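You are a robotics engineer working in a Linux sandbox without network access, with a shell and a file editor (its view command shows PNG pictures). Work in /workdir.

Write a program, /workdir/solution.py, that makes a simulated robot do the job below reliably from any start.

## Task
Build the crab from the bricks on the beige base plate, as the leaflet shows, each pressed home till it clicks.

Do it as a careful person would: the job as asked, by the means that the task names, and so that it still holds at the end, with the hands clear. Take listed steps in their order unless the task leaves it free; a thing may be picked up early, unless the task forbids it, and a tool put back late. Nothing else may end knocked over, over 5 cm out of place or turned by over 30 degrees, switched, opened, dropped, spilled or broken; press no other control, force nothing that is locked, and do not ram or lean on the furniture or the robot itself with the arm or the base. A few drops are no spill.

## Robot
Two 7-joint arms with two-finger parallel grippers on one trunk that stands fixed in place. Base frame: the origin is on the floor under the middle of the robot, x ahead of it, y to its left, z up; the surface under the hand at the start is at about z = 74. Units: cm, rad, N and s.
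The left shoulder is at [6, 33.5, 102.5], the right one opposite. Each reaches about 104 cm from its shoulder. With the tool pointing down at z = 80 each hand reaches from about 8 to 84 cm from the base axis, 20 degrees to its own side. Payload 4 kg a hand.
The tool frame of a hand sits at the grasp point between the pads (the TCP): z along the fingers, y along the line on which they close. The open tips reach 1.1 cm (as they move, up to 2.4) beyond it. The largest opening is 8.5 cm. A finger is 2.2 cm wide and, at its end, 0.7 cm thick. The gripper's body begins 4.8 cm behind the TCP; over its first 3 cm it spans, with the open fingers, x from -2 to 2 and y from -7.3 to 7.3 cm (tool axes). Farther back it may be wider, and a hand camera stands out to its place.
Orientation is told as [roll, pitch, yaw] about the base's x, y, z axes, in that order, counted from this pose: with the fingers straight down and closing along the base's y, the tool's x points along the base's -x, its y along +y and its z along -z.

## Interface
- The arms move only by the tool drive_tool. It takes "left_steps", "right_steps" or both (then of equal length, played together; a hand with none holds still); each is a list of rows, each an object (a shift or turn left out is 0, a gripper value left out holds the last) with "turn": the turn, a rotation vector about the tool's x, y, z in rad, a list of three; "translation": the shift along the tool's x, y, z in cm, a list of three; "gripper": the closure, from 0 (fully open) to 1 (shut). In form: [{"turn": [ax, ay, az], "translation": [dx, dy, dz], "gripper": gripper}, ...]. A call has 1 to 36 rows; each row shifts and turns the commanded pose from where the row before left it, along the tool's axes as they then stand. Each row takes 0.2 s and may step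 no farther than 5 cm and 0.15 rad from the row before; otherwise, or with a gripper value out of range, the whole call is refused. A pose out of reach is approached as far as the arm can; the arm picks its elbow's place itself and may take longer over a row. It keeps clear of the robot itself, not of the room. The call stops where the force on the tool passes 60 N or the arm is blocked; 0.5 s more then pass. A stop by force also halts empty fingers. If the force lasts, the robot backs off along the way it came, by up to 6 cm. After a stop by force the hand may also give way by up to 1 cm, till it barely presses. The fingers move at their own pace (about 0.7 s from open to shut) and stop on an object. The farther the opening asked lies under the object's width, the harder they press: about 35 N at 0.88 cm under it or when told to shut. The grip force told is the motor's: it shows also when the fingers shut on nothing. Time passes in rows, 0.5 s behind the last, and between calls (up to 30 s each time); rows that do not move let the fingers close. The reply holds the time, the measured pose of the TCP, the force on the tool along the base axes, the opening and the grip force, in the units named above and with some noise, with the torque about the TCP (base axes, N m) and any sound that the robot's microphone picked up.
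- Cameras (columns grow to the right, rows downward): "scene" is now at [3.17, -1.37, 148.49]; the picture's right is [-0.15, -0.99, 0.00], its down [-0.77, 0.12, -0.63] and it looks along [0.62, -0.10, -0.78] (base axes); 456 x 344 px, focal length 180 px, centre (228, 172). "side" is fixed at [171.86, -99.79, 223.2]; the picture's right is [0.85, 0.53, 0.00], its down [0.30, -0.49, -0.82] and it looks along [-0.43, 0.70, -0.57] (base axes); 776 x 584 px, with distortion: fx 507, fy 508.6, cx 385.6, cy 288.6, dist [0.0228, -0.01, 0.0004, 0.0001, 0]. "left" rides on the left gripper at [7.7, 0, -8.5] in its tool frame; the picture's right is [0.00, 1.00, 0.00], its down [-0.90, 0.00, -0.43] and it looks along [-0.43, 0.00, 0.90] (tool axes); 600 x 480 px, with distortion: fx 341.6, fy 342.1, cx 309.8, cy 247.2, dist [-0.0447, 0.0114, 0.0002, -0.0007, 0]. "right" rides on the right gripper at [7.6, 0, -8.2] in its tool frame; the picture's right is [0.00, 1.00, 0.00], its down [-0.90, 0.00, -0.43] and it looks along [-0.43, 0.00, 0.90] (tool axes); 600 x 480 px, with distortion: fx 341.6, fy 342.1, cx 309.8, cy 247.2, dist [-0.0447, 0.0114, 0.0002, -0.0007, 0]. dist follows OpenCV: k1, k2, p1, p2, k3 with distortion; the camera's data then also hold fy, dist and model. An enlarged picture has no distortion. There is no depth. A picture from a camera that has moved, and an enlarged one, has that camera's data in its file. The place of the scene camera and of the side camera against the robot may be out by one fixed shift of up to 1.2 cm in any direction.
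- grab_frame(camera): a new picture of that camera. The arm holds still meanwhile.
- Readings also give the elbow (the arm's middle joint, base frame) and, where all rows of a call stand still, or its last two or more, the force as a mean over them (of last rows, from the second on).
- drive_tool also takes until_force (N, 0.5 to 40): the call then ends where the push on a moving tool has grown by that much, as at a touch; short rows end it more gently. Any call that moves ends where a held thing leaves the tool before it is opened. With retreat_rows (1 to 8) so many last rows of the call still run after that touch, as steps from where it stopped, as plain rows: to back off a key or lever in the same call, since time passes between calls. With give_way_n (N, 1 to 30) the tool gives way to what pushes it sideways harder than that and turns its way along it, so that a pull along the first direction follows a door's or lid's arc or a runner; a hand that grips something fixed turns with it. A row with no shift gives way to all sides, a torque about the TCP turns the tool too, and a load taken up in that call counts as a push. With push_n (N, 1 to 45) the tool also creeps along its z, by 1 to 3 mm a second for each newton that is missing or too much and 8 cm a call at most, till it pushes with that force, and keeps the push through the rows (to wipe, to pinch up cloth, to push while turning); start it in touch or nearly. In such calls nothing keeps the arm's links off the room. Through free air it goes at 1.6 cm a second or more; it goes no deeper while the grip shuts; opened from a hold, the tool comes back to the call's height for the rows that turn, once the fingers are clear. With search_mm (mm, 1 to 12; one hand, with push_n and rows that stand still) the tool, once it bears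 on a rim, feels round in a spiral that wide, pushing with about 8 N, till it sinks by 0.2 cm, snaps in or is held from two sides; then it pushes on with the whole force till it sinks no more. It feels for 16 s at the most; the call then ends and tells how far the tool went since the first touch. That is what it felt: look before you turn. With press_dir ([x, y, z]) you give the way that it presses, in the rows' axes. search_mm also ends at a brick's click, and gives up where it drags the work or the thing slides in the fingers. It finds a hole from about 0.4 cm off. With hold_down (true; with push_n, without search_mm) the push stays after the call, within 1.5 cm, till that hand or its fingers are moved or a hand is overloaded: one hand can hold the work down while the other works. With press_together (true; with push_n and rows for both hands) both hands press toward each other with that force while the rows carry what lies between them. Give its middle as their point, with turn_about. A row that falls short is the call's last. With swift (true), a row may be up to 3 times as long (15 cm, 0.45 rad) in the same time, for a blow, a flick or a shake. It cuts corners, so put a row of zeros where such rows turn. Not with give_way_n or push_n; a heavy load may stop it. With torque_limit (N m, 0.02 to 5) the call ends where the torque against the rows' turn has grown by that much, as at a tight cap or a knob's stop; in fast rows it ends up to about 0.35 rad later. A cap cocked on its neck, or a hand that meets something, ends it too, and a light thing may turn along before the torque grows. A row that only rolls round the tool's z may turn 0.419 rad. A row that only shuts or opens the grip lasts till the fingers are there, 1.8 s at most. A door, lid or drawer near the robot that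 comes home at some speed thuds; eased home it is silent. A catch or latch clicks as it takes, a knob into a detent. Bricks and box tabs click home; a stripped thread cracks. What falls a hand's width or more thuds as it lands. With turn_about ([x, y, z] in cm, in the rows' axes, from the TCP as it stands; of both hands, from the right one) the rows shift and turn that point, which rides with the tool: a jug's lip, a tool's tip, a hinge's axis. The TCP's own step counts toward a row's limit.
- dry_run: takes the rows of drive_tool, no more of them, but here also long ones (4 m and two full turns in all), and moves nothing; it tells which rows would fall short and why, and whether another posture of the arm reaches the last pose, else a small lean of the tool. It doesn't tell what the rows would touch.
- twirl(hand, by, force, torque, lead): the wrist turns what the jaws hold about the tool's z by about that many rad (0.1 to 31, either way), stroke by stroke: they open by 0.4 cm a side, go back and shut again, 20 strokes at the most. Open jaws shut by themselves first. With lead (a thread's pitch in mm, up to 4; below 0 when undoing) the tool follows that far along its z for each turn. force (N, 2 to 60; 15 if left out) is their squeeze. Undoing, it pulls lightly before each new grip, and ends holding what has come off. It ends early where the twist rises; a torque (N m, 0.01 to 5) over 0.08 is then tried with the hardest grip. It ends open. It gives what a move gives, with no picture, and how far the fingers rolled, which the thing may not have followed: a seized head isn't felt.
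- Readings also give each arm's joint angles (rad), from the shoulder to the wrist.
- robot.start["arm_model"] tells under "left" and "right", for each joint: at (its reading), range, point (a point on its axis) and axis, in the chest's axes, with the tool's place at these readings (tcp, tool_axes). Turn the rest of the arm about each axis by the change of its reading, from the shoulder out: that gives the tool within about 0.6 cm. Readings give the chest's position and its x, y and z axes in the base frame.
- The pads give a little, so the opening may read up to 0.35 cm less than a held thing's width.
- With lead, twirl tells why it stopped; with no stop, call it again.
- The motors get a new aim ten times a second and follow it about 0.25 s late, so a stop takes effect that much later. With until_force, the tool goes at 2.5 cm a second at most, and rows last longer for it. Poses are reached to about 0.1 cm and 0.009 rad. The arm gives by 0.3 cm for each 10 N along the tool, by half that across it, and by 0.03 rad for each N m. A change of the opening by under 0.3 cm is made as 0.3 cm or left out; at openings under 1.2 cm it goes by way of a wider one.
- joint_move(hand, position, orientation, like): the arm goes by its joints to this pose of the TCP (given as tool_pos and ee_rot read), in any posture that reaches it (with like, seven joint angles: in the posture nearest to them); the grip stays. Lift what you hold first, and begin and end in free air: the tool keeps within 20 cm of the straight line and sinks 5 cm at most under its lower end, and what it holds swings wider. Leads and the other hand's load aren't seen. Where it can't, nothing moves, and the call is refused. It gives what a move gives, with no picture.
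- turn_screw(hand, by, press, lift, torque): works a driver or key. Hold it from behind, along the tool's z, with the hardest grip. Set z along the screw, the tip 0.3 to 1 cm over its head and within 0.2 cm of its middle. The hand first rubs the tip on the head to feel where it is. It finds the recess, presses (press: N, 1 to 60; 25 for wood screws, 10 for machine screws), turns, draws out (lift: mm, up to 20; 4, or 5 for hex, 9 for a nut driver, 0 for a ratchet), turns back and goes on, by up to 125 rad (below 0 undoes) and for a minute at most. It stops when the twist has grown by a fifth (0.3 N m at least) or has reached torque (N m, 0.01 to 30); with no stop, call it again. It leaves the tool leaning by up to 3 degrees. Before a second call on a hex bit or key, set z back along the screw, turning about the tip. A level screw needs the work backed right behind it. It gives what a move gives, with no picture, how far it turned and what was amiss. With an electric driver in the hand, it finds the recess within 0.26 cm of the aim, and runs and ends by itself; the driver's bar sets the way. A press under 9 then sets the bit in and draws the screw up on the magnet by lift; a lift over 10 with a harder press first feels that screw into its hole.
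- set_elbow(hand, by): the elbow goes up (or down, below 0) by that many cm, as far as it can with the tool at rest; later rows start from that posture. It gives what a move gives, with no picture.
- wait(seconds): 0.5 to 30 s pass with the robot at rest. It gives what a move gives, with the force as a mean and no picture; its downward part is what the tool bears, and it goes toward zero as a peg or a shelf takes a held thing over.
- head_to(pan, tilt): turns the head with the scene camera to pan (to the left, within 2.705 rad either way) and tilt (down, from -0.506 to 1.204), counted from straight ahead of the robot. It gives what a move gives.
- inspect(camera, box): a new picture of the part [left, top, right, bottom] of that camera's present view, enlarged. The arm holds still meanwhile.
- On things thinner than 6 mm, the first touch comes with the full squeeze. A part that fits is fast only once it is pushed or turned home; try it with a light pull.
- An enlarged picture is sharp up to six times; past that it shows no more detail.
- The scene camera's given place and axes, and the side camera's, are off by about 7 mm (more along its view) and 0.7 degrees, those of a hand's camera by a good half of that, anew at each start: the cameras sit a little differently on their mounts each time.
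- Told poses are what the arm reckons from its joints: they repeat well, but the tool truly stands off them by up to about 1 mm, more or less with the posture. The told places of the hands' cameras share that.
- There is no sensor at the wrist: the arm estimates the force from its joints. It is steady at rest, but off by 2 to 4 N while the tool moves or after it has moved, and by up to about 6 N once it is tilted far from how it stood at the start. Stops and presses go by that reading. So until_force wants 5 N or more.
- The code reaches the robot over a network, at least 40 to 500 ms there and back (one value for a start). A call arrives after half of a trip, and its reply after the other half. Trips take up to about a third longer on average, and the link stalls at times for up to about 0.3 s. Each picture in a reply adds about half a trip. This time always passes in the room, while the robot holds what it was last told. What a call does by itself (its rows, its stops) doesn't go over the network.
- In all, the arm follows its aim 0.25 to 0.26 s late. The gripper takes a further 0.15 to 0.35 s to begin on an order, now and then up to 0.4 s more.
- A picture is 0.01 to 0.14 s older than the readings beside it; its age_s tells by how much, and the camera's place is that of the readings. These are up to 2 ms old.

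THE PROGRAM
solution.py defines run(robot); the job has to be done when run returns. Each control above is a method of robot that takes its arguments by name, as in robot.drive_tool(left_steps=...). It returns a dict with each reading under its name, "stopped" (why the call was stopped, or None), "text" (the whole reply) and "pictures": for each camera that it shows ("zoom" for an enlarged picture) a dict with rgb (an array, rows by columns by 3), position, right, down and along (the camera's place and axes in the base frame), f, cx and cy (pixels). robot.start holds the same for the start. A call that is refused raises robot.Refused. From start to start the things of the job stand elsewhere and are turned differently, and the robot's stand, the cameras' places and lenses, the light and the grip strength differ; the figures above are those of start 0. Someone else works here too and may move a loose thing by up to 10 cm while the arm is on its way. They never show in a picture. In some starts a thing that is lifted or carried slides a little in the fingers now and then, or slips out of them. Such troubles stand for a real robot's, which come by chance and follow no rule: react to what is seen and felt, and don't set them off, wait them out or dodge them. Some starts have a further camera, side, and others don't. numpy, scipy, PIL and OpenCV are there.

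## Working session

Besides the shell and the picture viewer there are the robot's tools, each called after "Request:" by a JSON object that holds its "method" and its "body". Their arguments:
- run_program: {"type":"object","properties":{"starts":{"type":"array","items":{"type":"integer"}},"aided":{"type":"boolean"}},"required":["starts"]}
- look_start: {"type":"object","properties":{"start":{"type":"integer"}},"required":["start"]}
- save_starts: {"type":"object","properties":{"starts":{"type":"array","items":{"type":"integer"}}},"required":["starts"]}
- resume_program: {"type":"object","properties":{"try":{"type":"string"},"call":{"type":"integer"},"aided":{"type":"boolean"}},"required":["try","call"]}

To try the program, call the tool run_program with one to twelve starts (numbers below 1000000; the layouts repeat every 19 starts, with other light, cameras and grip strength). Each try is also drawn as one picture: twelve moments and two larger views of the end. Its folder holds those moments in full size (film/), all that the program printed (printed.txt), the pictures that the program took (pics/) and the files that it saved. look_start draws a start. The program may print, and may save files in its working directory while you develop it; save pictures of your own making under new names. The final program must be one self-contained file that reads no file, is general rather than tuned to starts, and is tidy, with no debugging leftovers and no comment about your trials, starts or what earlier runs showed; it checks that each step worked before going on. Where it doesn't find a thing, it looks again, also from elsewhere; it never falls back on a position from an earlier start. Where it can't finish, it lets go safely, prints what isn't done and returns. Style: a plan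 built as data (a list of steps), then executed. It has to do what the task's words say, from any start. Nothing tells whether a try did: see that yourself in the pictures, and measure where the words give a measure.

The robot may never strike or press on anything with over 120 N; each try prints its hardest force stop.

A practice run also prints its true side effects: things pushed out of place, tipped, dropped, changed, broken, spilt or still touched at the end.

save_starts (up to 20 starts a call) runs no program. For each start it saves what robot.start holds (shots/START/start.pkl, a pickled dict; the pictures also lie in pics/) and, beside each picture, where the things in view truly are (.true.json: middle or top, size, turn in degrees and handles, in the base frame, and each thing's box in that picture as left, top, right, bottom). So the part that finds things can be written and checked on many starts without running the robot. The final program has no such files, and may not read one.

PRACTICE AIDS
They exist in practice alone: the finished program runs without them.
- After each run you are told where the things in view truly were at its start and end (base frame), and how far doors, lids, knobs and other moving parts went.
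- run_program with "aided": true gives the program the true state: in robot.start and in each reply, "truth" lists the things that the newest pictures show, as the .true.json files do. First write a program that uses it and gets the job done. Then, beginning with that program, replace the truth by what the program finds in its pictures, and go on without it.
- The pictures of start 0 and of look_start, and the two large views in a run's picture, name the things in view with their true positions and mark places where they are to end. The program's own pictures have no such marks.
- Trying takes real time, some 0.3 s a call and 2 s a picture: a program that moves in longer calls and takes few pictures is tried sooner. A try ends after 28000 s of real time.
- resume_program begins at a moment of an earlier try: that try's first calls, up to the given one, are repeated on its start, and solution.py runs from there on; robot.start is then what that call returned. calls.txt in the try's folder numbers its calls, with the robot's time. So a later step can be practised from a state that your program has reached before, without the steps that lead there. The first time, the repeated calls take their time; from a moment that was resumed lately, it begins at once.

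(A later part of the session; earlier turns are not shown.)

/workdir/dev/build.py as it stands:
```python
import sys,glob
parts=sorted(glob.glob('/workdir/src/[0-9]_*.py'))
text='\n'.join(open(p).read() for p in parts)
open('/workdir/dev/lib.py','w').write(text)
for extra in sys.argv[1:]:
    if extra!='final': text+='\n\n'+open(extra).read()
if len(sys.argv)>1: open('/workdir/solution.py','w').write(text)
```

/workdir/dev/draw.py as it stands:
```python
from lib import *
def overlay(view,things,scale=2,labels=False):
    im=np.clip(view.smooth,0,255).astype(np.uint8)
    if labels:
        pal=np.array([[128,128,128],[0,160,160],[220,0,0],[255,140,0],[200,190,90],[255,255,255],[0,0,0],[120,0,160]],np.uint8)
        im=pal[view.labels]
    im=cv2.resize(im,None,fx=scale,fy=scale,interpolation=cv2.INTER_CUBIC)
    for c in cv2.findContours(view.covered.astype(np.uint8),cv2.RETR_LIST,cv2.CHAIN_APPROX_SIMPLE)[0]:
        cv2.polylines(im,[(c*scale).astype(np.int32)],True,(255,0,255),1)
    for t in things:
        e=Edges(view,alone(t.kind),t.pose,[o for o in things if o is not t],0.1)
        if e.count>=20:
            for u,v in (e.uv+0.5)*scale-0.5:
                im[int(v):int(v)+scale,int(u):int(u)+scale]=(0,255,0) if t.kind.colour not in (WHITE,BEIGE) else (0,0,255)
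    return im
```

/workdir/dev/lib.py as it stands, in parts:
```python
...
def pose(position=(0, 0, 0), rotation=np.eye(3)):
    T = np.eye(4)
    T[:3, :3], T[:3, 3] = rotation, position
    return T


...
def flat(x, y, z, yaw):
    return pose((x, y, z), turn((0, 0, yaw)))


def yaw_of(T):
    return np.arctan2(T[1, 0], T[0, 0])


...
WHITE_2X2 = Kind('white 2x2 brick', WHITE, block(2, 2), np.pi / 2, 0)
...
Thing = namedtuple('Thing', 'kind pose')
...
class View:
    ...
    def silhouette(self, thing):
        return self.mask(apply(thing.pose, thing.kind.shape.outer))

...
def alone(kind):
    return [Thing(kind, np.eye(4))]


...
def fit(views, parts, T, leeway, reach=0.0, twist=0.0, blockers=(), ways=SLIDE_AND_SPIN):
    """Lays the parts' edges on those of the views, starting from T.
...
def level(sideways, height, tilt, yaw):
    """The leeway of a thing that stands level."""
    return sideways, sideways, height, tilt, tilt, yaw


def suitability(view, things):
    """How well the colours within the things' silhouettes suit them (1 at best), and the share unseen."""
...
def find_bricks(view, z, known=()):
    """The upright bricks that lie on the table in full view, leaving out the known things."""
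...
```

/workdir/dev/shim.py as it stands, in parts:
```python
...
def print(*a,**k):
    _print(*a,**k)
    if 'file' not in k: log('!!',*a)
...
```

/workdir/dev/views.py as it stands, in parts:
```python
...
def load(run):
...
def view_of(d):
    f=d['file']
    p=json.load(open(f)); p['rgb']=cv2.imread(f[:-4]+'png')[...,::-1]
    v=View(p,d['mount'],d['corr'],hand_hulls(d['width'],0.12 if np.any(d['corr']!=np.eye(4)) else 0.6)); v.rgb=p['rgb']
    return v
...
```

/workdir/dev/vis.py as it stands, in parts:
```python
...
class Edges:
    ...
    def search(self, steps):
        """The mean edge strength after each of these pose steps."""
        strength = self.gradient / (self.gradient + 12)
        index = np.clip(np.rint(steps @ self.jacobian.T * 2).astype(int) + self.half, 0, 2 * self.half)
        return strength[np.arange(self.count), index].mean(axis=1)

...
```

```bash
cd /workdir && sed -n 330,711p src/6_job.py
```

```text
    def close_on(self, hand, kind, grip):
        hand.move(0)
        if not -0.45 < hand.width - grip.width < 0.5:
            hand.move(max(grip.width, hand.width) + FINGER_PLAY, backed(hand.aim, 4))
            raise Setback('the fingers missed the %s' % kind.name)
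        # The pads centre the brick between them and square it up, unless they caught it askew.
        held = np.linalg.inv(hand.tool) @ grip.brick
        across = max((*held[:3, :3].T, *-held[:3, :3].T), key=lambda axis: axis[1])
        squaring = np.cross(across, (0, 1, 0)) * (1 if hand.width < grip.width + 0.1 else 0.5)
        middle = apply(held, kind.shape.size * UP / 2) * (1, 0, 1)
        held = pose(middle, turn(squaring) @ held[:3, :3]) @ pose(-kind.shape.size * UP / 2)
        self.holder, self.held, self.held_width = hand, Thing(kind, held), hand.width

    def find_spot(self, hand, held, width, avoid=(), step=None):
        """The tool pose for putting a held brick down in the clear; with a step, where the builder can take it."""
        room, edge = self.scene.free_room([*self.scene.things(), *avoid]), self.scene.free_room([])
        work_left, rest = resting(held)
        fingers = [apply(T, hand_points(w + FINGER_PLAY)) for T, w in ((rest, width), hold_pose(held.kind, 0))]
        needed = np.vstack([footprint(*alone(held.kind))] + [points[points[:, 2] < 2.4] for points in fingers])
        if tilt_of(rest @ held.pose) > 0.1:
            needed = np.vstack([needed, 1.5 * held.kind.shape.radius * np.vstack([np.eye(3)[:2], -np.eye(3)[:2]])])
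        spots = map_spots(room > 1.5)[::3]
        users = (hand, self.builder) if step else (hand,)
        farthest = np.max([np.linalg.norm(spots - user.shoulder[:2], axis=1) for user in users], axis=0)
        detour = np.linalg.norm(spots - (self.scene.work if step else hand.aim)[:2, 3], axis=1)
        ease = 0.15 * np.minimum(look_up(edge, spots), 12) - 0.025 * detour - 0.2 * np.maximum(farthest - 65, 0)
        options = []
        for yaw in np.arange(12) * np.pi / 6:
            margin = look_up(room, spots[:, None] + apply(flat(0, 0, 0, yaw), needed)[:, :2]).min(axis=1, initial=9)
            merit, found = np.minimum(margin, 2.5) + ease - 99 * (margin < 0.7) - 99 * (farthest > 70), 0
            for i in np.argsort(-merit)[:np.clip((merit > -50).sum(), 0, 150)]:
                T = flat(*spots[i], hand.table, yaw)
                grip = Grip(T @ rest, T @ rest @ held.pose, width)
                if hand.reaches(grip.tool) and hand.reaches(backed(grip.tool, 6)) and self.room_for(hand, grip) > 0.3 \
                        and (step is None or self.building_grip(step, Thing(held.kind, T))):
                    turning = abs(hand.winding(grip.tool) - hand.winding(hand.aim))
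                    # A brick that could not be turned over as it lay is put down at some other heading.
                    options.append((0.1 * turning - merit[i] + 3 * self.random.random() * (work_left > 5), grip.tool))
                    break
        return self.choose(options)[1]

    def put_down(self, avoid=(), step=None):
        hand = self.holder
        for wishes in ((avoid, step), (avoid,), ()):
            tool = self.find_spot(hand, self.held, hand.width, *wishes)
            if tool is not None:
                break
        else:
            raise Stuck('there is no room to put a brick down')
        self.travel(hand, shifted(tool, 3.1 * UP))
        hand.feel(tool, 0.6)
        self.check_hold()
        if hand.tool[2, 3] > tool[2, 3] + 1.5:
            self.look_from(hand, hand.facing_out(*tool[:2, 3], hand.table + 14))
            raise Setback('something lies where the %s was to go' % self.held.kind.name)
        self.let_go()

    def let_go(self):
        hand, brick = self.holder, Thing(self.held.kind, self.holder.tool @ self.held.pose)
        self.holder = self.held = None
        if tilt_of(brick.pose) < 0.1:
            self.scene.bricks.append(Thing(brick.kind, flat(*brick.pose[:2, 3], hand.table, yaw_of(brick.pose))))
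        else:
            self.strays.append(brick)
        hand.move(hand.width + FINGER_PLAY, backed(hand.aim, 3 + 4 * np.linalg.norm(hand.aim[:2, 2])), pace=1.5)

    def set_aside(self, brick, avoid=()):
        self.pick(*self.fetching_grip([brick]))
        self.put_down([*avoid, self.hand_over])

    def take(self, step):
        """Ends with the step's brick in the builder's hand, by way of the table where it lies awkwardly."""
        for _ in range(5):
            if not self.scene.bricks_of(step.kind):
                self.search_for(step.kind, 1)
            bricks = sorted(self.scene.bricks_of(step.kind), key=lambda brick: apart(brick.pose, self.hand_over.pose))
            for brick in bricks:
                if grip := self.building_grip(step, brick):
                    return self.pick(self.builder, brick, grip)
            hand, brick, grip = self.fetching_grip(bricks)
            others = [other for other in self.scene.bricks if other is not brick]
            held = Thing(brick.kind, np.linalg.inv(grip.tool) @ grip.brick)
            fingers = apply(grip.tool, hand_points(grip.width + FINGER_PLAY))
            if others and min(gap(fingers, other) for other in others) < 0:
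                self.set_aside(min(others, key=lambda other: gap(fingers, other)), [brick])
            elif others and self.find_spot(hand, held, grip.width, step=step) is None:
                self.set_aside(min(others, key=lambda other: apart(other.pose, self.hand_over.pose)))
            else:
                self.pick(hand, brick, grip)
                self.put_down(step=step)
        raise Setback('the %s is not yet within reach' % step.kind.name)

    # -------------------------------------------------- bricks that got away

    def search_for(self, kind, count):
        """Looks the table over for bricks; if too few stand there, an odd patch of their colour is taken for one."""
        views = self.survey()
        if len(self.scene.bricks_of(kind)) < count:
            place = self.scene.odd_place(views, kind.colour, self.builder.table)
            if place is not None:
                self.strays.append(Thing(kind, pose(place)))
            raise Setback('one %s is missing' % kind.name)

    def recover(self, step):
        """Finds a stray brick and, unless it stands on the table, sets it down there more nearly upright.

        The step's own brick on its seat is only gripped, as the plate might come up with it.
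        """
        kind, last = self.strays[-1]
        hand = min(self.hands, key=lambda hand: np.linalg.norm(hand.shoulder - last[:3, 3]))
        before = self.scene.bricks
        views = self.look_round(hand, last[:3, 3], 15, 0)
        known = [brick for brick in self.scene.bricks if any(apart(brick.pose, old.pose) < 1 for old in before)]
        brick = find_stray(views, kind, last[:3, 3], self.scene.work_things() + known, hand.table)
        if brick is None:
            self.strays.pop()
            self.scene.searched.append(last[:3, 3])
            return self.search_for(kind, sum(step.kind is kind for step in PLAN if step not in self.scene.built))
        body = apply(brick.pose, kind.shape.skin(self.random, 200)[0])
        self.scene.bricks = [other for other in self.scene.bricks if gap(body, other) > -0.3]
        if tilt_of(brick.pose) < 0.08 and brick.pose[2, 3] < hand.table + 0.4:
            self.strays.pop()
            return self.scene.bricks.append(Thing(kind, flat(*brick.pose[:2, 3], hand.table, yaw_of(brick.pose))))
        self.strays[-1] = brick
        in_place = self.grip_in_place(step, brick)
        hand, grip = (self.builder, in_place) if in_place else self.righting_grip(brick)
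        self.travel(hand, backed(grip.tool, LOOK_BACK), width=min(grip.width + FINGER_PLAY + 1, MAX_WIDTH))
        leeway = (0.3, 0.3, 0.3, 0.02, 0.02, 0.02)
        result = fit([hand.look()], alone(kind), grip.brick, leeway, 0.4, 0.03, self.scene.things())
        if result.outline > 0.45:
            grip = Grip(shifted(grip.tool, (result.pose - grip.brick)[:3, 3]), result.pose, grip.width)
        self.grasp(hand, kind, grip)
        self.strays.pop()
        if in_place:
            self.sight_held(hand.look(), known=False)
        else:
            self.put_down()

    def grip_in_place(self, step, brick):
        """The builder's grip for seating a brick that already lies on the step's seat, or None."""
        seat = self.scene.work @ seat_of(step)
        if brick.kind is not step.kind or len(self.strays) > 1 or not lies_on(brick, seat):
            return None
        T = flat(*brick.pose[:3, 3], yaw_of(nearest_likeness(brick, seat)))
        holds = [stud_hold_pose(spin) if step.by_studs else hold_pose(step.kind, spin) for spin in (0, np.pi)]
        return self.choose([(apart(T @ hold @ self.builder.mount, self.scene.work), Grip(T @ hold, T, width))
                            for hold, width in holds if self.builder.reaches(T @ hold)])[1]

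    def righting_grip(self, brick):
        options = []
        for (cost, plain), hand in itertools.product(righting_grips(brick), self.hands):
            grip = leaned(hand, plain)
            if grip:
                room = self.room_for(hand, grip)
                change = np.linalg.norm(step_between(plain.tool, grip.tool) * (1, 1, 1, 3, 3, 3))
                options.append((cost + change - 4 * min(room, 0.4) + 8 * (room < 0), (hand, grip)))
        if not options:
            raise Stuck('the %s lies where it cannot be gripped' % brick.kind.name)
        return self.choose(options)[1]

    # -------------------------------------------------- building

    def sight_held(self, view, known):
        """Measures how the brick sits in the fingers, where it may have slid since it was last seen."""
        kind, expected, work = self.held.kind, view.tool @ self.held.pose, self.scene.work_things()
        x, y, z = view.tool[:3, :3].T
        ways = np.array([np.r_[x, 0, 0, 0], np.r_[z, 0, 0, 0], np.r_[0, 0, 0, y]])
        spins = kind is not BLACK_ROUND
        leeway = np.array([0.08, 0.1, 0.06, 0.003, 0.008, 0.004 * spins]) * (0.3 if known else 1)
        result = fit([view], alone(kind), expected, leeway, 0 if known else 0.2, blockers=work)
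        leeway = (0.2, 0.15, 0.4, 0.005, 0.08, 0.005 * spins)
        slid = max((fit([view], alone(kind), shifted(expected, aside * y), leeway, 0.8, 0.15, work, ways)
                    for aside in ([0] if known else [0, -0.14, 0.14])), key=lambda trial: trial.evidence)
        if slid.evidence > result.evidence + 0.15 * abs(result.evidence) + 5:
            result = slid
        held = np.linalg.inv(view.tool) @ result.pose
        if result.outline > 0.45:
            self.held = Thing(kind, held)
        if result.outline <= 0.45 or tilt_of(FINGERS_DOWN @ held) > 0.1:
            raise Setback('the %s has slid in the fingers' % kind.name)
        return Thing(kind, result.pose)

    def sight(self, step, known=True):
        """Measures the held brick and the work in one picture; returns the tool pose that seats the brick."""
        hand, last, parts = self.builder, self.scene.work, self.scene.parts()
        view = hand.look()
        brick = self.sight_held(view, known)
        quick = known and fit([view], parts, last, level(0.3, 0.1, 0.004, 0.02), 0.5, 0.025, [brick])
        work = quick.pose if quick and quick.support > 0.55 else find_work(view, parts, hand.table, last, [brick])
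        if work is None or apart(work, last) > 1.5:
            raise Setback('the base plate is not where it was seen')
        self.scene.work = work
        return work @ seat_of(step) @ np.linalg.inv(self.held.pose)

    def lower_to_seat(self, step):
        """Brings the held brick close over its studs, a little clear of its neighbours."""
        hand = self.builder
        seat = self.scene.work @ seat_of(step)
        rise = (self.scene.top_along(seat, seat, 7) + 1.2 - seat[2, 3]) * UP
        self.travel(hand, shifted(seat @ np.linalg.inv(self.held.pose), rise))
        aside = 0.25 * self.scene.work[:3, :3] @ open_side(step, self.scene.built)
        aim = hand.aim_for(shifted(self.sight(step, known=False), aside))
        hand.move(shifted(aim, rise - 0.3 * UP), shifted(aim, (STUD_H + 0.6) * UP), pace=0.5, until_force=8)
        self.check_hold()

    def touch_down(self, step):
        """Sets the held brick on its studs; returns the tool pose that seats it."""
        hand = self.builder
        tool = self.sight(step)
        hand.feel(tool, 0.2)
        self.check_hold()
        if hand.tool[2, 3] > tool[2, 3] + STUD_H + 0.3:
            raise Setback('the %s met something over its seat' % step.kind.name)
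        return tool

    def find_studs(self, step, tool):
        """Slides the brick lightly to and fro on the stud tops; True once it has sunk in or the plate follows it."""
        hand, touch = self.builder, self.builder.tool[2, 3]
        away = open_side(step, self.scene.built)
        away = self.scene.work[:3, :3] @ (away if away.any() else (1, 0, 0))
        for reach, count, twist, stop_aside in SWEEPS:
            centre, work = hand.loaded(at_height(tool, touch), 0.35, sag=0.15), self.scene.work
            path = [nudged(centre, np.r_[aside * away + along * (-1) ** i * np.cross(away, UP), 0, 0, twist])
                    for i, aside in enumerate(np.linspace(reach, -reach, count))
                    for along in (-reach / 3, reach / 3, reach)]
            hand.move(centre, *path, shifted(centre, stop_aside * away), rest=1)
            self.check_hold()
            sunk, miss = hand.tool[2, 3] < max(touch - 0.06, tool[2, 3] + STUD_H - 0.035), 0
            with contextlib.suppress(Setback):      # in doubt it counts as caught: lifting might lift the plate
                tool = self.sight(step)
                miss = apart(tool, hand.tool)
            if sunk and miss < 0.18:
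                return True
        return miss < 0.25 or apart(work, self.scene.work) > 0.25

    def seat(self, step):
        hand = self.builder
        for attempt in range(3):
            if attempt or not lies_on(Thing(step.kind, hand.tool @ self.held.pose), self.scene.work @ seat_of(step)):
                self.lower_to_seat(step)
            if self.find_studs(step, self.touch_down(step)):
                return
        raise Setback('the %s did not find its studs' % step.kind.name)

    def stand_back(self, step):
        """Lets go of a brick on its seat, rises and looks; returns how far it stands off, in the seat's axes."""
        hand, parts = self.builder, [*self.scene.parts(), Thing(step.kind, seat_of(step))]
        start = hand.aim
        hand.move(*([hand.width + 0.9] if hand is self.holder else []), shifted(start, 2.5 * UP), pace=1.5)
        self.holder = self.held = None
        hand.move(shifted(start, 5 * UP), width=max(hand.width, 6), rest=3)
        view = hand.look()
        work = find_work(view, parts, hand.table, self.scene.work)
        if work is not None:
            self.scene.work = work
        seat = self.scene.work @ seat_of(step)
        leeway = level(0.3, 0.3, 0.05, 0.05 * (step.kind is not BLACK_ROUND))
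        result = fit([view], alone(step.kind), seat, leeway, 0.3, 0.03, self.scene.work_things())
        offset = step_between(np.eye(4), np.linalg.inv(seat) @ result.pose)
        return offset if result.outline > 0.4 else np.full(6, np.inf)

    def pressing_poses(self, step, place):
        """The two tool poses at which the shut fingertips rest on a place of the step's seated brick."""
        return [self.scene.work @ seat_of(step) @ upright(*(place + tip_length(0) * UP), spin) for spin in (0, np.pi)]

    def press(self, step, place, force):
        """Presses on a place of the brick with the shut fingertips; returns by how much it then stands too high."""
        hand = self.builder
        tool = max(self.pressing_poses(step, place), key=lambda tool: tool[:3, 0] @ hand.aim[:3, 0])
        hand.move(0, shifted(tool, 1.3 * UP), rest=1)
        hand.feel(tool, 0.4)
        if (hand.tool - tool)[2, 3] < 2 * STUD_H:
            hand.push(force)
        return (hand.tool - tool)[2, 3]

    def press_home(self, step, heard):
        """Pushes the brick in as far as the grip allows, then with the fingertips till it has clicked and lies flush.

        It gets the fingertips in any case, as one of its edges may still be up after a click in the grip.
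        """
        hand = self.builder
        hand.push(8 if step.by_studs else 30, travel=0.4)
        offset, too_high = self.stand_back(step), np.inf
        for presses, place in enumerate([*press_places(step.kind)] * 2):
            if hand.has_clicked(heard) and too_high < 0.15 or np.linalg.norm(offset[:2]) > 0.25:
                break
            too_high = self.press(step, place, 32 if hand.has_clicked(heard) and not presses else 54)
            offset = self.stand_back(step)
        on_its_studs = max(too_high, np.linalg.norm(offset[:2]), 4 * np.linalg.norm(offset[3:])) < 0.25
        if not (on_its_studs or hand.has_clicked(heard) and self.shows_built(step)):
            self.strays.append(Thing(step.kind, self.scene.work @ seat_of(step)))
            raise Setback('the %s did not go home' % step.kind.name)

    def shows_built(self, step):
        """Whether a second look shows a brick on its own seat."""
        self.look_at_work()
        seat, leeway = self.scene.work @ seat_of(step), level(0.1, 0.1, 0.01, 0.01)
        result = fit([self.builder.look()], alone(step.kind), seat, leeway, blockers=self.scene.work_things())
        return result.outline > 0.4

    def put_in_order(self, step):
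        """Mends what an earlier setback has left: a brick in the hand, a shifted plate, stray bricks."""
        if not self.setbacks:
            self.scene.searched = []
        elif self.holder or not self.strays:
            self.look_at_work()
        if self.holder:
            self.put_down(step=step if self.held.kind is step.kind else None)
        for _ in range(5):
            if self.strays:
                self.recover(step)
        if self.strays:
            raise Setback('the %s is not yet upright' % self.strays[-1].kind.name)

    def build(self, step):
        self.put_in_order(step)
        if not self.holder:
            self.lay_out()
            self.take(step)
            if step.by_studs:
                self.shift_grip_to_studs()
        heard = len(self.builder.sounds)
        self.seat(step)
        self.press_home(step, heard)
        self.scene.built.append(step)

    def loose_bricks(self):
        """How many of the built bricks are not home, to judge by what was heard."""
        sounds = [sound for hand in self.hands for sound in hand.sounds]
        return len(self.scene.built) - sounds.count('click') + sounds.count('pop')

    def press_again(self, step, place):
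        """Presses a built brick once more, and with it those that it stands on."""
        hand, height = self.builder, self.builder.table + 13
        self.look_at_work()
        tool = min(self.pressing_poses(step, place), key=lambda tool: abs(hand.winding(tool) - np.pi))
        self.look_from(hand, at_height(tool, height))
        self.press(step, place, 45)
        hand.move(at_height(hand.aim, height))

    # -------------------------------------------------- the whole job

    def persist(self, action, *arguments):
        """Does something, starting over after each setback."""
        for self.setbacks in range(ATTEMPTS):
            try:
                return action(*arguments)
            except Setback as setback:
                print('trying again, as', setback)
        raise Stuck('the same step failed %d times' % ATTEMPTS)

    def carry_out(self, plan):
        self.persist(self.get_ready)
        for step in plan:
            self.persist(self.build, step)
        self.persist(self.look_at_work)
        for step in reversed(plan):
            place = open_press_place(step, plan)
            if self.loose_bricks() > 0 and place is not None:
                self.persist(self.press_again, step, place)

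    def wind_up(self):
        """Puts down what is held and takes both hands clear."""
        if self.holder:
            self.put_down()
        for hand in self.hands:
            self.park(hand)


def run(robot):
    job = Job(robot)
    for stage in (lambda: job.carry_out(PLAN), lambda: job.persist(job.wind_up)):
        try:
            stage()
        except (Stuck, robot.Refused) as reason:
            print('giving up, as', reason)
    for step in PLAN:
        if step not in job.scene.built:
            print('not done: the %s of step %d' % (step.kind.name, step.number))
    if job.loose_bricks() > 0:
        print('not done: %d of the bricks in place did not click home' % job.loose_bricks())
```

```bash
cd /workdir && cat dev/shim.py && cat dev/off.py dev/pics.py && ls runs/044_start121 | head -30 && ls runs/044_start121/pics | wc -l && grep -n "trying again" runs/044_start121/printed.txt
```

```text
# ---- development shim
import pickle, time, traceback, functools, copyreg, os
T0=time.time()
def log(*a):
    with open('log.txt','a') as f: print(*a,file=f)
def fmt(T): return '(%.2f %.2f %.2f y%.1f t%.1f)'%(*T[:3,3],np.degrees(yaw_of(T)),np.degrees(np.arccos(min(1,abs(T[2,2])))))
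def show(a):
    if isinstance(a,Hand): return a.name
    if isinstance(a,Thing): return a.kind.name+fmt(a.pose)
    if isinstance(a,Step): return 'step%d[%d]'%(a.number,PLAN.index(a))
    if isinstance(a,Grip): return 'grip'+fmt(a.tool)+'w%.2f'%a.width
    if isinstance(a,Kind): return a.name
    if isinstance(a,np.ndarray) and a.shape==(4,4): return fmt(a)
    if isinstance(a,np.ndarray): return str(a.round(3))
    if isinstance(a,(tuple,list)): return '['+','.join(show(x) for x in a[:4])+']' if len(a)<9 else '[%d]'%len(a)
    if isinstance(a,float): return '%.2f'%a
    if isinstance(a,View): return 'view#%s'%getattr(a,'call','')
    return str(a)[:40]
class Spy:
    def __init__(s,r): s._r=r; s.n=0; s.start=r.start; s.Refused=r.Refused; s.truth=None
    def __getattr__(s,k):
        def call(**a):
            r=getattr(s._r,k)(**a); s.n+=1
            if r.get('truth'): s.truth=r['truth']
            if k!='drive_tool' and r.get('heard'): log('    OTHER',k,s.n,'heard:',r['heard'])
            if k=='drive_tool':
                n='left' if 'left_steps' in a else 'right'
                ex=[l[:100] for l in r['text'].split('\n') if not l.startswith(('left_','right_','chest','head','clock','stopped in row','left j','right j'))]+([r['stopped'][:18]] if 'left the' in (r['stopped'] or '') else [])
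                log('    .%d %.0f'%(s.n,r['clock']),n[0],len(a[n+'_steps']),r[n+'_tool_pos'],r[n+'_ee_rot'],'F',r[n+'_wrist_force'],'w',r[n+'_width'],r[n+'_gripper_force'],(r['stopped'] or '').split('hand): ')[-1][:28],*ex)
            return r
        return call
def traced(cls,*names):
    for name in names:
        def wrap_(f,name=name):
            @functools.wraps(f)
            def g(self,*a,**k):
                log('>',name,*map(show,a),*[q+'='+show(v) for q,v in k.items()],'#%d %.0fs'%(SPY.n,time.time()-T0))
                r=f(self,*a,**k)
                if r is not None: log('<',name,show(r))
                return r
            return g
        if hasattr(cls,name): setattr(cls,name,wrap_(getattr(cls,name)))
traced(Job,'survey','tune','look_at_work','drag_plate','pick','shift_grip_to_studs','put_down','set_aside','take','lower_to_seat','find_studs','press','recover','stand_back','righting_grip','search_for','shows_built','touch_down','grip_in_place','press_again')
_fit=fit; VERB=[False]
def fit(view,parts,T,*a,**k):
    r=_fit(view,parts,T,*a,**k)
    if VERB[0]: log('  fit',parts[0].kind.name,fmt(r.pose),'d',step_between(T,r.pose).round(3),'o%.2f e%.0f'%(r.outline,r.evidence))
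    return r
def verbose(cls,*names):
    for name in names:
        def wrap_(f):
            def g(self,*a,**k):
                VERB[0]=True
                try: return f(self,*a,**k)
                finally: VERB[0]=False
            return g
        if hasattr(cls,name): setattr(cls,name,wrap_(getattr(cls,name)))
verbose(Job,'sight','stand_back')
_look=Hand.look
def look_(self):
    v=_look(self); v.call=SPY.n
    with open('views.txt','a') as f: print(repr((SPY.n,self.name,self.width,float(self.table),self.mount.round(5).tolist(),self.correction.round(5).tolist(),len(JOB.scene.built),None if JOB.scene.work is None else JOB.scene.work.round(5).tolist(),None if JOB.held is None else (JOB.held[0].name,JOB.held[1].round(5).tolist()))),file=f)
    return v
Hand.look=look_
_update=Scene.update
def update_(self,view,*a,**k):
    r=_update(self,view,*a,**k); (self is JOB.scene) and log('  saw #%d'%view.call,len(r),'of',len(self.bricks),'plate '+fmt(self.work) if any(t.kind is PLATE for t in r) else ''); return r
Scene.update=update_
_cal=reconcile
def reconcile(*a):
    r=_cal(*a); log('  calibration',None if r is None else step_between(np.eye(4),r).round(4),'table',a[2]); return r
ALLK={k.name:k for k in KINDS+[PLATE,HAND_OVER]}
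def pack(o):
    if isinstance(o,Thing): return ('T',o.kind.name,o.pose)
    if isinstance(o,Step): return ('S',PLAN.index(o))
    if isinstance(o,list): return [pack(x) for x in o]
    return o
def unpack(o):
    if isinstance(o,tuple) and o and o[0]=='T': return Thing(ALLK[o[1]],o[2])
    if isinstance(o,tuple) and o and o[0]=='S': return PLAN[o[1]]
    if isinstance(o,list): return [unpack(x) for x in o]
    return o
def save_state(job):
    st=dict(hands=[{k:v for k,v in h.__dict__.items() if k!='robot'} for h in job.hands],scene={k:pack(v) for k,v in job.scene.__dict__.items()},
            job={k:pack(v) for k,v in job.__dict__.items() if k not in('hands','scene','builder','holder') and not callable(v)},holder=job.holder and job.hands.index(job.holder),builder=job.hands.index(job.builder))
    import gzip; pickle.dump(st,gzip.open('state_%d.pkl'%SPY.n,'wb')); log('== state',SPY.n,'built',len(job.scene.built))
_rec=Job.recover
def rec_(self,*a):
    save_state(self); return _rec(self,*a)
Job.recover=rec_
_fs=find_stray
def find_stray(*a):
    r=_fs(*a); log('  stray',show(r),r and r.pose[2,:3].round(2)); return r
_lay=Job.lay_out
def lay_(self,*a):
    save_state(self); return _lay(self,*a)
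Job.lay_out=lay_
_init=Job.__init__
def init_(self,robot):
    global JOB
    JOB=self
    if not RESUME:
        _init(self,robot)
        if HOOK: self.carry_out=lambda plan: HOOK(self)
        return
    import gzip,base64,io
    st=pickle.load(gzip.open(io.BytesIO(base64.b64decode(RESUME))))
    self.hands=[]
    for d in st['hands']:
        h=Hand.__new__(Hand); h.__dict__.update(d); h.robot=robot; h.__dict__.setdefault('sounds',['click']*d.get('clicks',0)); self.hands.append(h)
    self.scene=Scene(); self.scene.__dict__.update({k:unpack(v) for k,v in st['scene'].items()})
    if 'top' not in st['scene']: self.scene.top=self.scene.table.copy()
    self.__dict__.update({k:unpack(v) for k,v in st['job'].items()}); self.builder=self.hands[st['builder']]
    self.holder=None if st.get('holder') is None else self.hands[st['holder']]; self.__dict__.setdefault('strays',[]); self.__dict__.setdefault('setbacks',0); self.__dict__.setdefault('random',np.random.default_rng(0))
    self.get_ready=lambda:None
    self.carry_out=lambda plan: HOOK(self) if HOOK else [self.persist(self.build,st) for st in plan[len(self.scene.built):STOP]]
Job.__init__=init_
_run=run; RESUME=None; HOOK=None; STOP=None; N0=0
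_print=print
def print(*a,**k):
    _print(*a,**k)
    if 'file' not in k: log('!!',*a)
def run(robot):
    global SPY
    SPY=Spy(robot); SPY.n=N0
    try: _run(SPY)
    except Exception: log(traceback.format_exc())
    log('end #%d %.0fs real, cpu %.0f'%(SPY.n,time.time()-T0,time.process_time()))
_wind=Job.wind_up
def wind_(self):
    if SPY.truth and not getattr(self,'dumped',0):
        self.dumped=1; seen={}
        for t in SPY.truth: log('  TRUE',t['name'],t.get('centre'),t.get('yaw'),t.get('tilt'),t.get('foot_top_z'))
    return _wind(self)
Job.wind_up=wind_
# offline access to the pictures of a run without the shim
import sys,json,glob; sys.path.insert(0,'/workdir/dev')
from draw import *; from sheet import sheet
def mount_of(run,name):
    import pickle
    f=sorted(glob.glob(run+'/pics/000_%s.json'%name))[0]; p=json.load(open(f))
    R=np.array([[0,1,0],[-.9015,0,-.4328],[-.4328,0,.9015]]).T
    return pose((7.7,0,-8.5) if name=='left' else (7.6,0,-8.2),Rotation.from_matrix(R).as_matrix())
def get(run,n,name,corr=np.eye(4),width=8.5):
    f=run+'/pics/%03d_zoom.json'%n
    p=json.load(open(f)); p['rgb']=cv2.imread(f[:-4]+'png')[...,::-1]
    v=View(p,mount_of(run,name),corr,hand_hulls(width,0.12 if np.any(corr!=np.eye(4)) else 0.6)); v.rgb=p['rgb']
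    return v
def fmt(T): return '(%.2f %.2f %.2f y%.1f)'%(*T[:3,3],np.degrees(yaw_of(T)))
# sheet of the zoom pictures of a run between two picture numbers
import sys,glob,re,json
from PIL import Image, ImageDraw
run,a,b=sys.argv[1],int(sys.argv[2]),int(sys.argv[3])
num=lambda s:int(re.search(r'(\d+)_zoom',s).group(1))
ps=[p for p in sorted(glob.glob(run+'/pics/*_zoom.png'),key=num) if a<=num(p)<=b][:16]
W,H=450,360; cols=4
im=Image.new('RGB',(W*cols,H*((len(ps)+cols-1)//cols)))
for i,p in enumerate(ps):
    t=Image.open(p).convert('RGB').resize((W,H)); ImageDraw.Draw(t).text((5,5),'%d %s'%(num(p),json.load(open(p[:-3]+'json'))['position']),fill='yellow')
    im.paste(t,(W*(i%cols),H*(i//cols)))
im.save('dev/a.png')
calls.txt
film
film.png
log.txt
pics
printed.txt
solution.py
state_133.pkl
state_170.pkl
state_207.pkl
state_246.pkl
state_282.pkl
state_310.pkl
state_348.pkl
state_393.pkl
state_42.pkl
state_436.pkl
state_464.pkl
state_494.pkl
state_542.pkl
state_55.pkl
state_589.pkl
state_618.pkl
state_657.pkl
state_694.pkl
state_711.pkl
state_735.pkl
state_759.pkl
state_783.pkl
state_799.pkl
450
1:trying again, as the white 2x4 brick is not where it was seen
2:trying again, as one white 2x2 brick is missing
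3:trying again, as one white 2x2 brick is missing
4:trying again, as one white 2x2 brick is missing
5:trying again, as one white 2x2 brick is missing
```

```bash
cd /workdir && grep -n -v "^    \." runs/044_start121/log.txt | awk -F: '$1>0' | sed -n '/state 694/,/state 783/p' | cut -c1-170 | head -90; python dev/pics.py runs/044_start121 695 712
```

```text
1223:== state 694 built 17
1224:> take step11[17] #694 1880s
1225:> search_for white 2x2 brick 1 #694 1880s
1226:> survey #694 1880s
1228:  saw #696 1 of 2 plate (58.22 -11.63 73.99 y-72.2 t0.2)
1230:  saw #698 1 of 2 plate (58.32 -11.68 74.05 y-72.2 t0.1)
1232:  saw #700 0 of 2 
1234:  saw #702 1 of 2 
1237:  saw #705 2 of 2 
1239:  saw #707 2 of 2 
1241:  saw #709 1 of 2 
1243:  saw #711 1 of 2 
1244:< survey [view#696,view#698,view#700,view#702]
1245:!! trying again, as one white 2x2 brick is missing
1246:== state 711 built 17
1247:> recover step11[17] #711 1908s
1250:  saw #714 1 of 2 plate (58.32 -11.69 74.06 y-72.2 t0.0)
1252:  saw #716 1 of 2 plate (58.43 -11.77 74.16 y-72.3 t0.2)
1254:  saw #718 1 of 2 plate (58.29 -11.74 74.10 y-72.2 t0.2)
1255:  stray None None
1256:> search_for white 2x2 brick 1 #718 1933s
1257:> survey #718 1933s
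1259:  saw #720 1 of 2 plate (58.20 -11.62 74.05 y-72.2 t0.1)
1261:  saw #722 1 of 2 plate (58.31 -11.65 74.05 y-72.3 t0.1)
1263:  saw #724 0 of 2 
1265:  saw #726 1 of 2 
1268:  saw #729 2 of 2 
1270:  saw #731 3 of 2 plate (58.59 -11.64 74.10 y-72.6 t0.2)
1272:  saw #733 0 of 2 
1274:  saw #735 1 of 2 
1275:< survey [view#720,view#722,view#724,view#726]
1276:!! trying again, as one white 2x2 brick is missing
1277:== state 735 built 17
1278:> recover step11[17] #735 1972s
1281:  saw #738 1 of 2 plate (58.34 -11.65 74.04 y-72.2 t0.1)
1283:  saw #740 1 of 2 plate (58.38 -11.70 74.07 y-72.2 t0.2)
1285:  saw #742 1 of 2 plate (58.29 -11.71 74.10 y-72.2 t0.3)
1286:  stray None None
1287:> search_for white 2x2 brick 1 #742 1997s
1288:> survey #742 1997s
1290:  saw #744 1 of 2 plate (58.22 -11.62 74.00 y-72.2 t0.1)
1292:  saw #746 1 of 2 plate (58.30 -11.64 74.03 y-72.2 t0.1)
1294:  saw #748 0 of 2 
1296:  saw #750 1 of 2 
1299:  saw #753 2 of 2 
1301:  saw #755 2 of 2 
1303:  saw #757 1 of 2 
1305:  saw #759 1 of 2 
1306:< survey [view#744,view#746,view#748,view#750]
1307:!! trying again, as one white 2x2 brick is missing
1308:== state 759 built 17
1309:> recover step11[17] #759 2033s
1312:  saw #762 1 of 2 plate (58.37 -11.72 74.08 y-72.2 t0.1)
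1314:  saw #764 1 of 2 plate (58.35 -11.79 74.09 y-72.3 t0.4)
1316:  saw #766 1 of 2 plate (58.30 -11.78 74.11 y-72.2 t0.3)
1317:  stray None None
1318:> search_for white 2x2 brick 1 #766 2058s
1319:> survey #766 2058s
1321:  saw #768 1 of 2 plate (58.19 -11.62 74.01 y-72.2 t0.2)
1323:  saw #770 1 of 2 plate (58.28 -11.64 74.04 y-72.2 t0.1)
1325:  saw #772 0 of 2 
1327:  saw #774 0 of 2 
1330:  saw #777 2 of 2 
1332:  saw #779 2 of 2 
1334:  saw #781 0 of 2 
1336:  saw #783 1 of 2 
1337:< survey [view#768,view#770,view#772,view#774]
1338:!! trying again, as one white 2x2 brick is missing
1339:== state 783 built 17
```

View /workdir/dev/a.png

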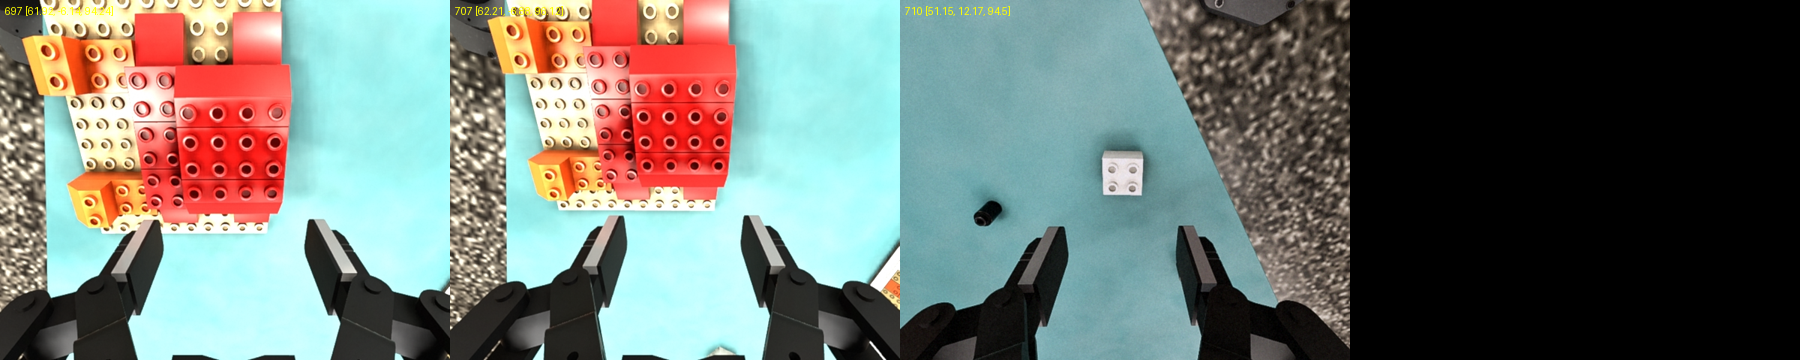

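```bash
cd /workdir && python - <<'E'
import glob,re,json
run='runs/044_start121'
num=lambda s:int(re.search(r'(\d+)_zoom',s).group(1))
ps=sorted(glob.glob(run+'/pics/*_zoom.png'),key=num)
vs=[eval(l) for l in open(run+'/views.txt')]
print(len(ps),len(vs))
for p,v in zip(ps,vs):
    if v[0]<45 or 694<v[0]<712 or 783<v[0]<800: print(v[0],v[1],num(p),json.load(open(p[:-3]+'json'))['position'])
E
cat dev/views.py
```

```text
219 219
5 right 5 [48.46, -18.87, 106.51]
8 left 9 [48.48, 19.01, 106.41]
12 left 14 [62.8, 17.58, 98.51]
14 left 17 [68.95, 15.93, 98.49]
16 left 19 [67.28, 22.02, 98.53]
21 right 27 [62.72, -15.03, 98.47]
23 right 30 [68.87, -13.2, 98.52]
25 right 33 [67.41, -19.37, 98.41]
27 right 36 [47.03, -30.94, 114.49]
29 right 38 [48.49, -18.9, 106.45]
31 right 41 [63.26, -25.8, 104.84]
33 right 43 [60.48, -8.61, 103.99]
36 left 48 [47.2, 30.98, 114.71]
38 left 50 [48.56, 18.98, 106.75]
40 left 53 [63.3, 25.63, 105.15]
42 left 55 [60.39, 8.7, 104.26]
696 right 747 [46.97, -31.02, 114.53]
698 right 749 [48.45, -19.0, 106.56]
700 right 751 [63.17, -25.77, 104.97]
702 right 753 [60.31, -8.77, 104.0]
705 left 756 [46.91, 31.0, 114.47]
707 left 758 [48.3, 18.98, 106.49]
709 left 760 [63.17, 25.75, 104.89]
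711 left 762 [60.26, 8.68, 104.07]
786 right 839 [68.57, -36.24, 97.8]
788 right 841 [81.94, -37.37, 97.83]
790 right 843 [74.21, -48.26, 97.83]
792 right 846 [73.11, -58.87, 86.47]
import sys,json,glob; sys.path.insert(0,'/workdir/dev')
from draw import *; from sheet import sheet
ALLK={k.name:k for k in KINDS}
def load(run):
    out={}
    lines=open(run+'/views.txt').readlines()
    files=sorted(glob.glob(run+'/pics/*_zoom.json'),key=lambda f:int(f.split('/')[-1].split('_')[0]))[-len(lines):]
    assert len(files)==len(lines),(len(files),len(lines))
    for line,file in zip(lines,files):
        n,name,width,table,mount,corr,built,work,held=eval(line,{"np":np})
        out[n]=dict(n=n,name=name,width=width,table=table,mount=np.array(mount),corr=np.array(corr),built=built,work=None if work is None else np.array(work),held=held and Thing(ALLK[held[0]],np.array(held[1])),file=file)
    return out
def view_of(d):
    f=d['file']
    p=json.load(open(f)); p['rgb']=cv2.imread(f[:-4]+'png')[...,::-1]
    v=View(p,d['mount'],d['corr'],hand_hulls(d['width'],0.12 if np.any(d['corr']!=np.eye(4)) else 0.6)); v.rgb=p['rgb']
    return v
def parts_of(d): return alone(PLATE)+[Thing(s.kind,seat_of(s)) for s in PLAN[:d['built']]]
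if __name__=='__main__':
    import os; os.system('rm -f /workdir/dev/a.png')
    D=load(sys.argv[1]); ims=[]
    for n in map(int,sys.argv[2:]):
        d=D[n]; v=view_of(d); th=[]
        if d['work'] is not None: th+=placed(parts_of(d),d['work'])
        if d['held']: th.append(Thing(d['held'].kind,v.tool@d['held'].pose))
        ims.append(overlay(v,th,1) if len(sys.argv)>6 else cv2.resize(overlay(v,th,2),None,fx=.75,fy=.75,interpolation=cv2.INTER_AREA))
    sheet(ims,2 if len(ims)<5 else 3,'/workdir/dev/a.png')
```

```bash
cd /workdir && python dev/build.py >/dev/null; python dev/views.py runs/044_start121 27 31 696 700 786 788 && python - <<'E'
import sys; sys.path.insert(0,'dev')
from views import *
import lib
D=load('runs/044_start121')
_fit=lib.fit
for n in (27,31,696,700,724,786,788,790):
    d=D[n]; v=view_of(d)
    T=flat(78.6,-42,74,0)
    r=max((fit([v],alone(WHITE_2X2),T@flat(0,0,0,y),level(1,0.1,0.005,0.3),0.6,0.2) for y in np.arange(0,1.57,.3)),key=lambda r:r.evidence)
    print(n,r.pose[:3,3].round(2),np.degrees(yaw_of(r.pose)).round(),'o%.2f s%.2f e%.0f'%r[1:],np.round(suitability(v,[Thing(WHITE_2X2,r.pose)]),2),np.bincount(v.labels[v.silhouette(Thing(WHITE_2X2,r.pose))],minlength=8),[(b.kind.name,b.pose[:2,3].round(1)) for b in find_bricks(v,74.0) if b.kind is WHITE_2X2])
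E
```

```text
27 [ 78.77 -42.01  74.02] -16.0 o0.57 s0.38 e-5 [0.82 0.  ] [  0  53   0   0   0 520   0   0] []
31 [ 78.73 -42.21  74.03] 73.0 o0.53 s0.38 e-5 [0.92 0.  ] [   0   53    0    0    0 1204    0    0] []
696 [ 78.76 -42.01  74.02] 74.0 o0.62 s0.45 e16 [0.87 0.  ] [  0  37   0   0   0 532   0   0] [('white 2x2 brick', array([ 78.8, -42. ]))]
700 [ 78.74 -42.24  74.03] 73.0 o0.52 s0.37 e-8 [0.89 0.  ] [   0   68    0    0    0 1186    0    0] []
724 [ 78.71 -42.2   74.03] 73.0 o0.52 s0.38 e-7 [0.9 0. ] [   0   60    0    0    0 1172    0    0] []
786 [ 78.61 -42.12  74.06] 72.0 o0.64 s0.49 e25 [0.95 0.  ] [   2   53    0    0    0 2007    0    0] [('white 2x2 brick', array([ 78.6, -42.1]))]
788 [ 78.77 -41.92  74.04] 73.0 o0.59 s0.35 e-16 [0.81 0.  ] [   0  241    0    0    0 2308    0    0] []
790 [ 78.56 -42.12  74.07] 72.0 o0.65 s0.45 e14 [0.98 0.  ] [   0   29    0    0    0 2434    0    0] [('white 2x2 brick', array([ 78.6, -42.1]))]
```

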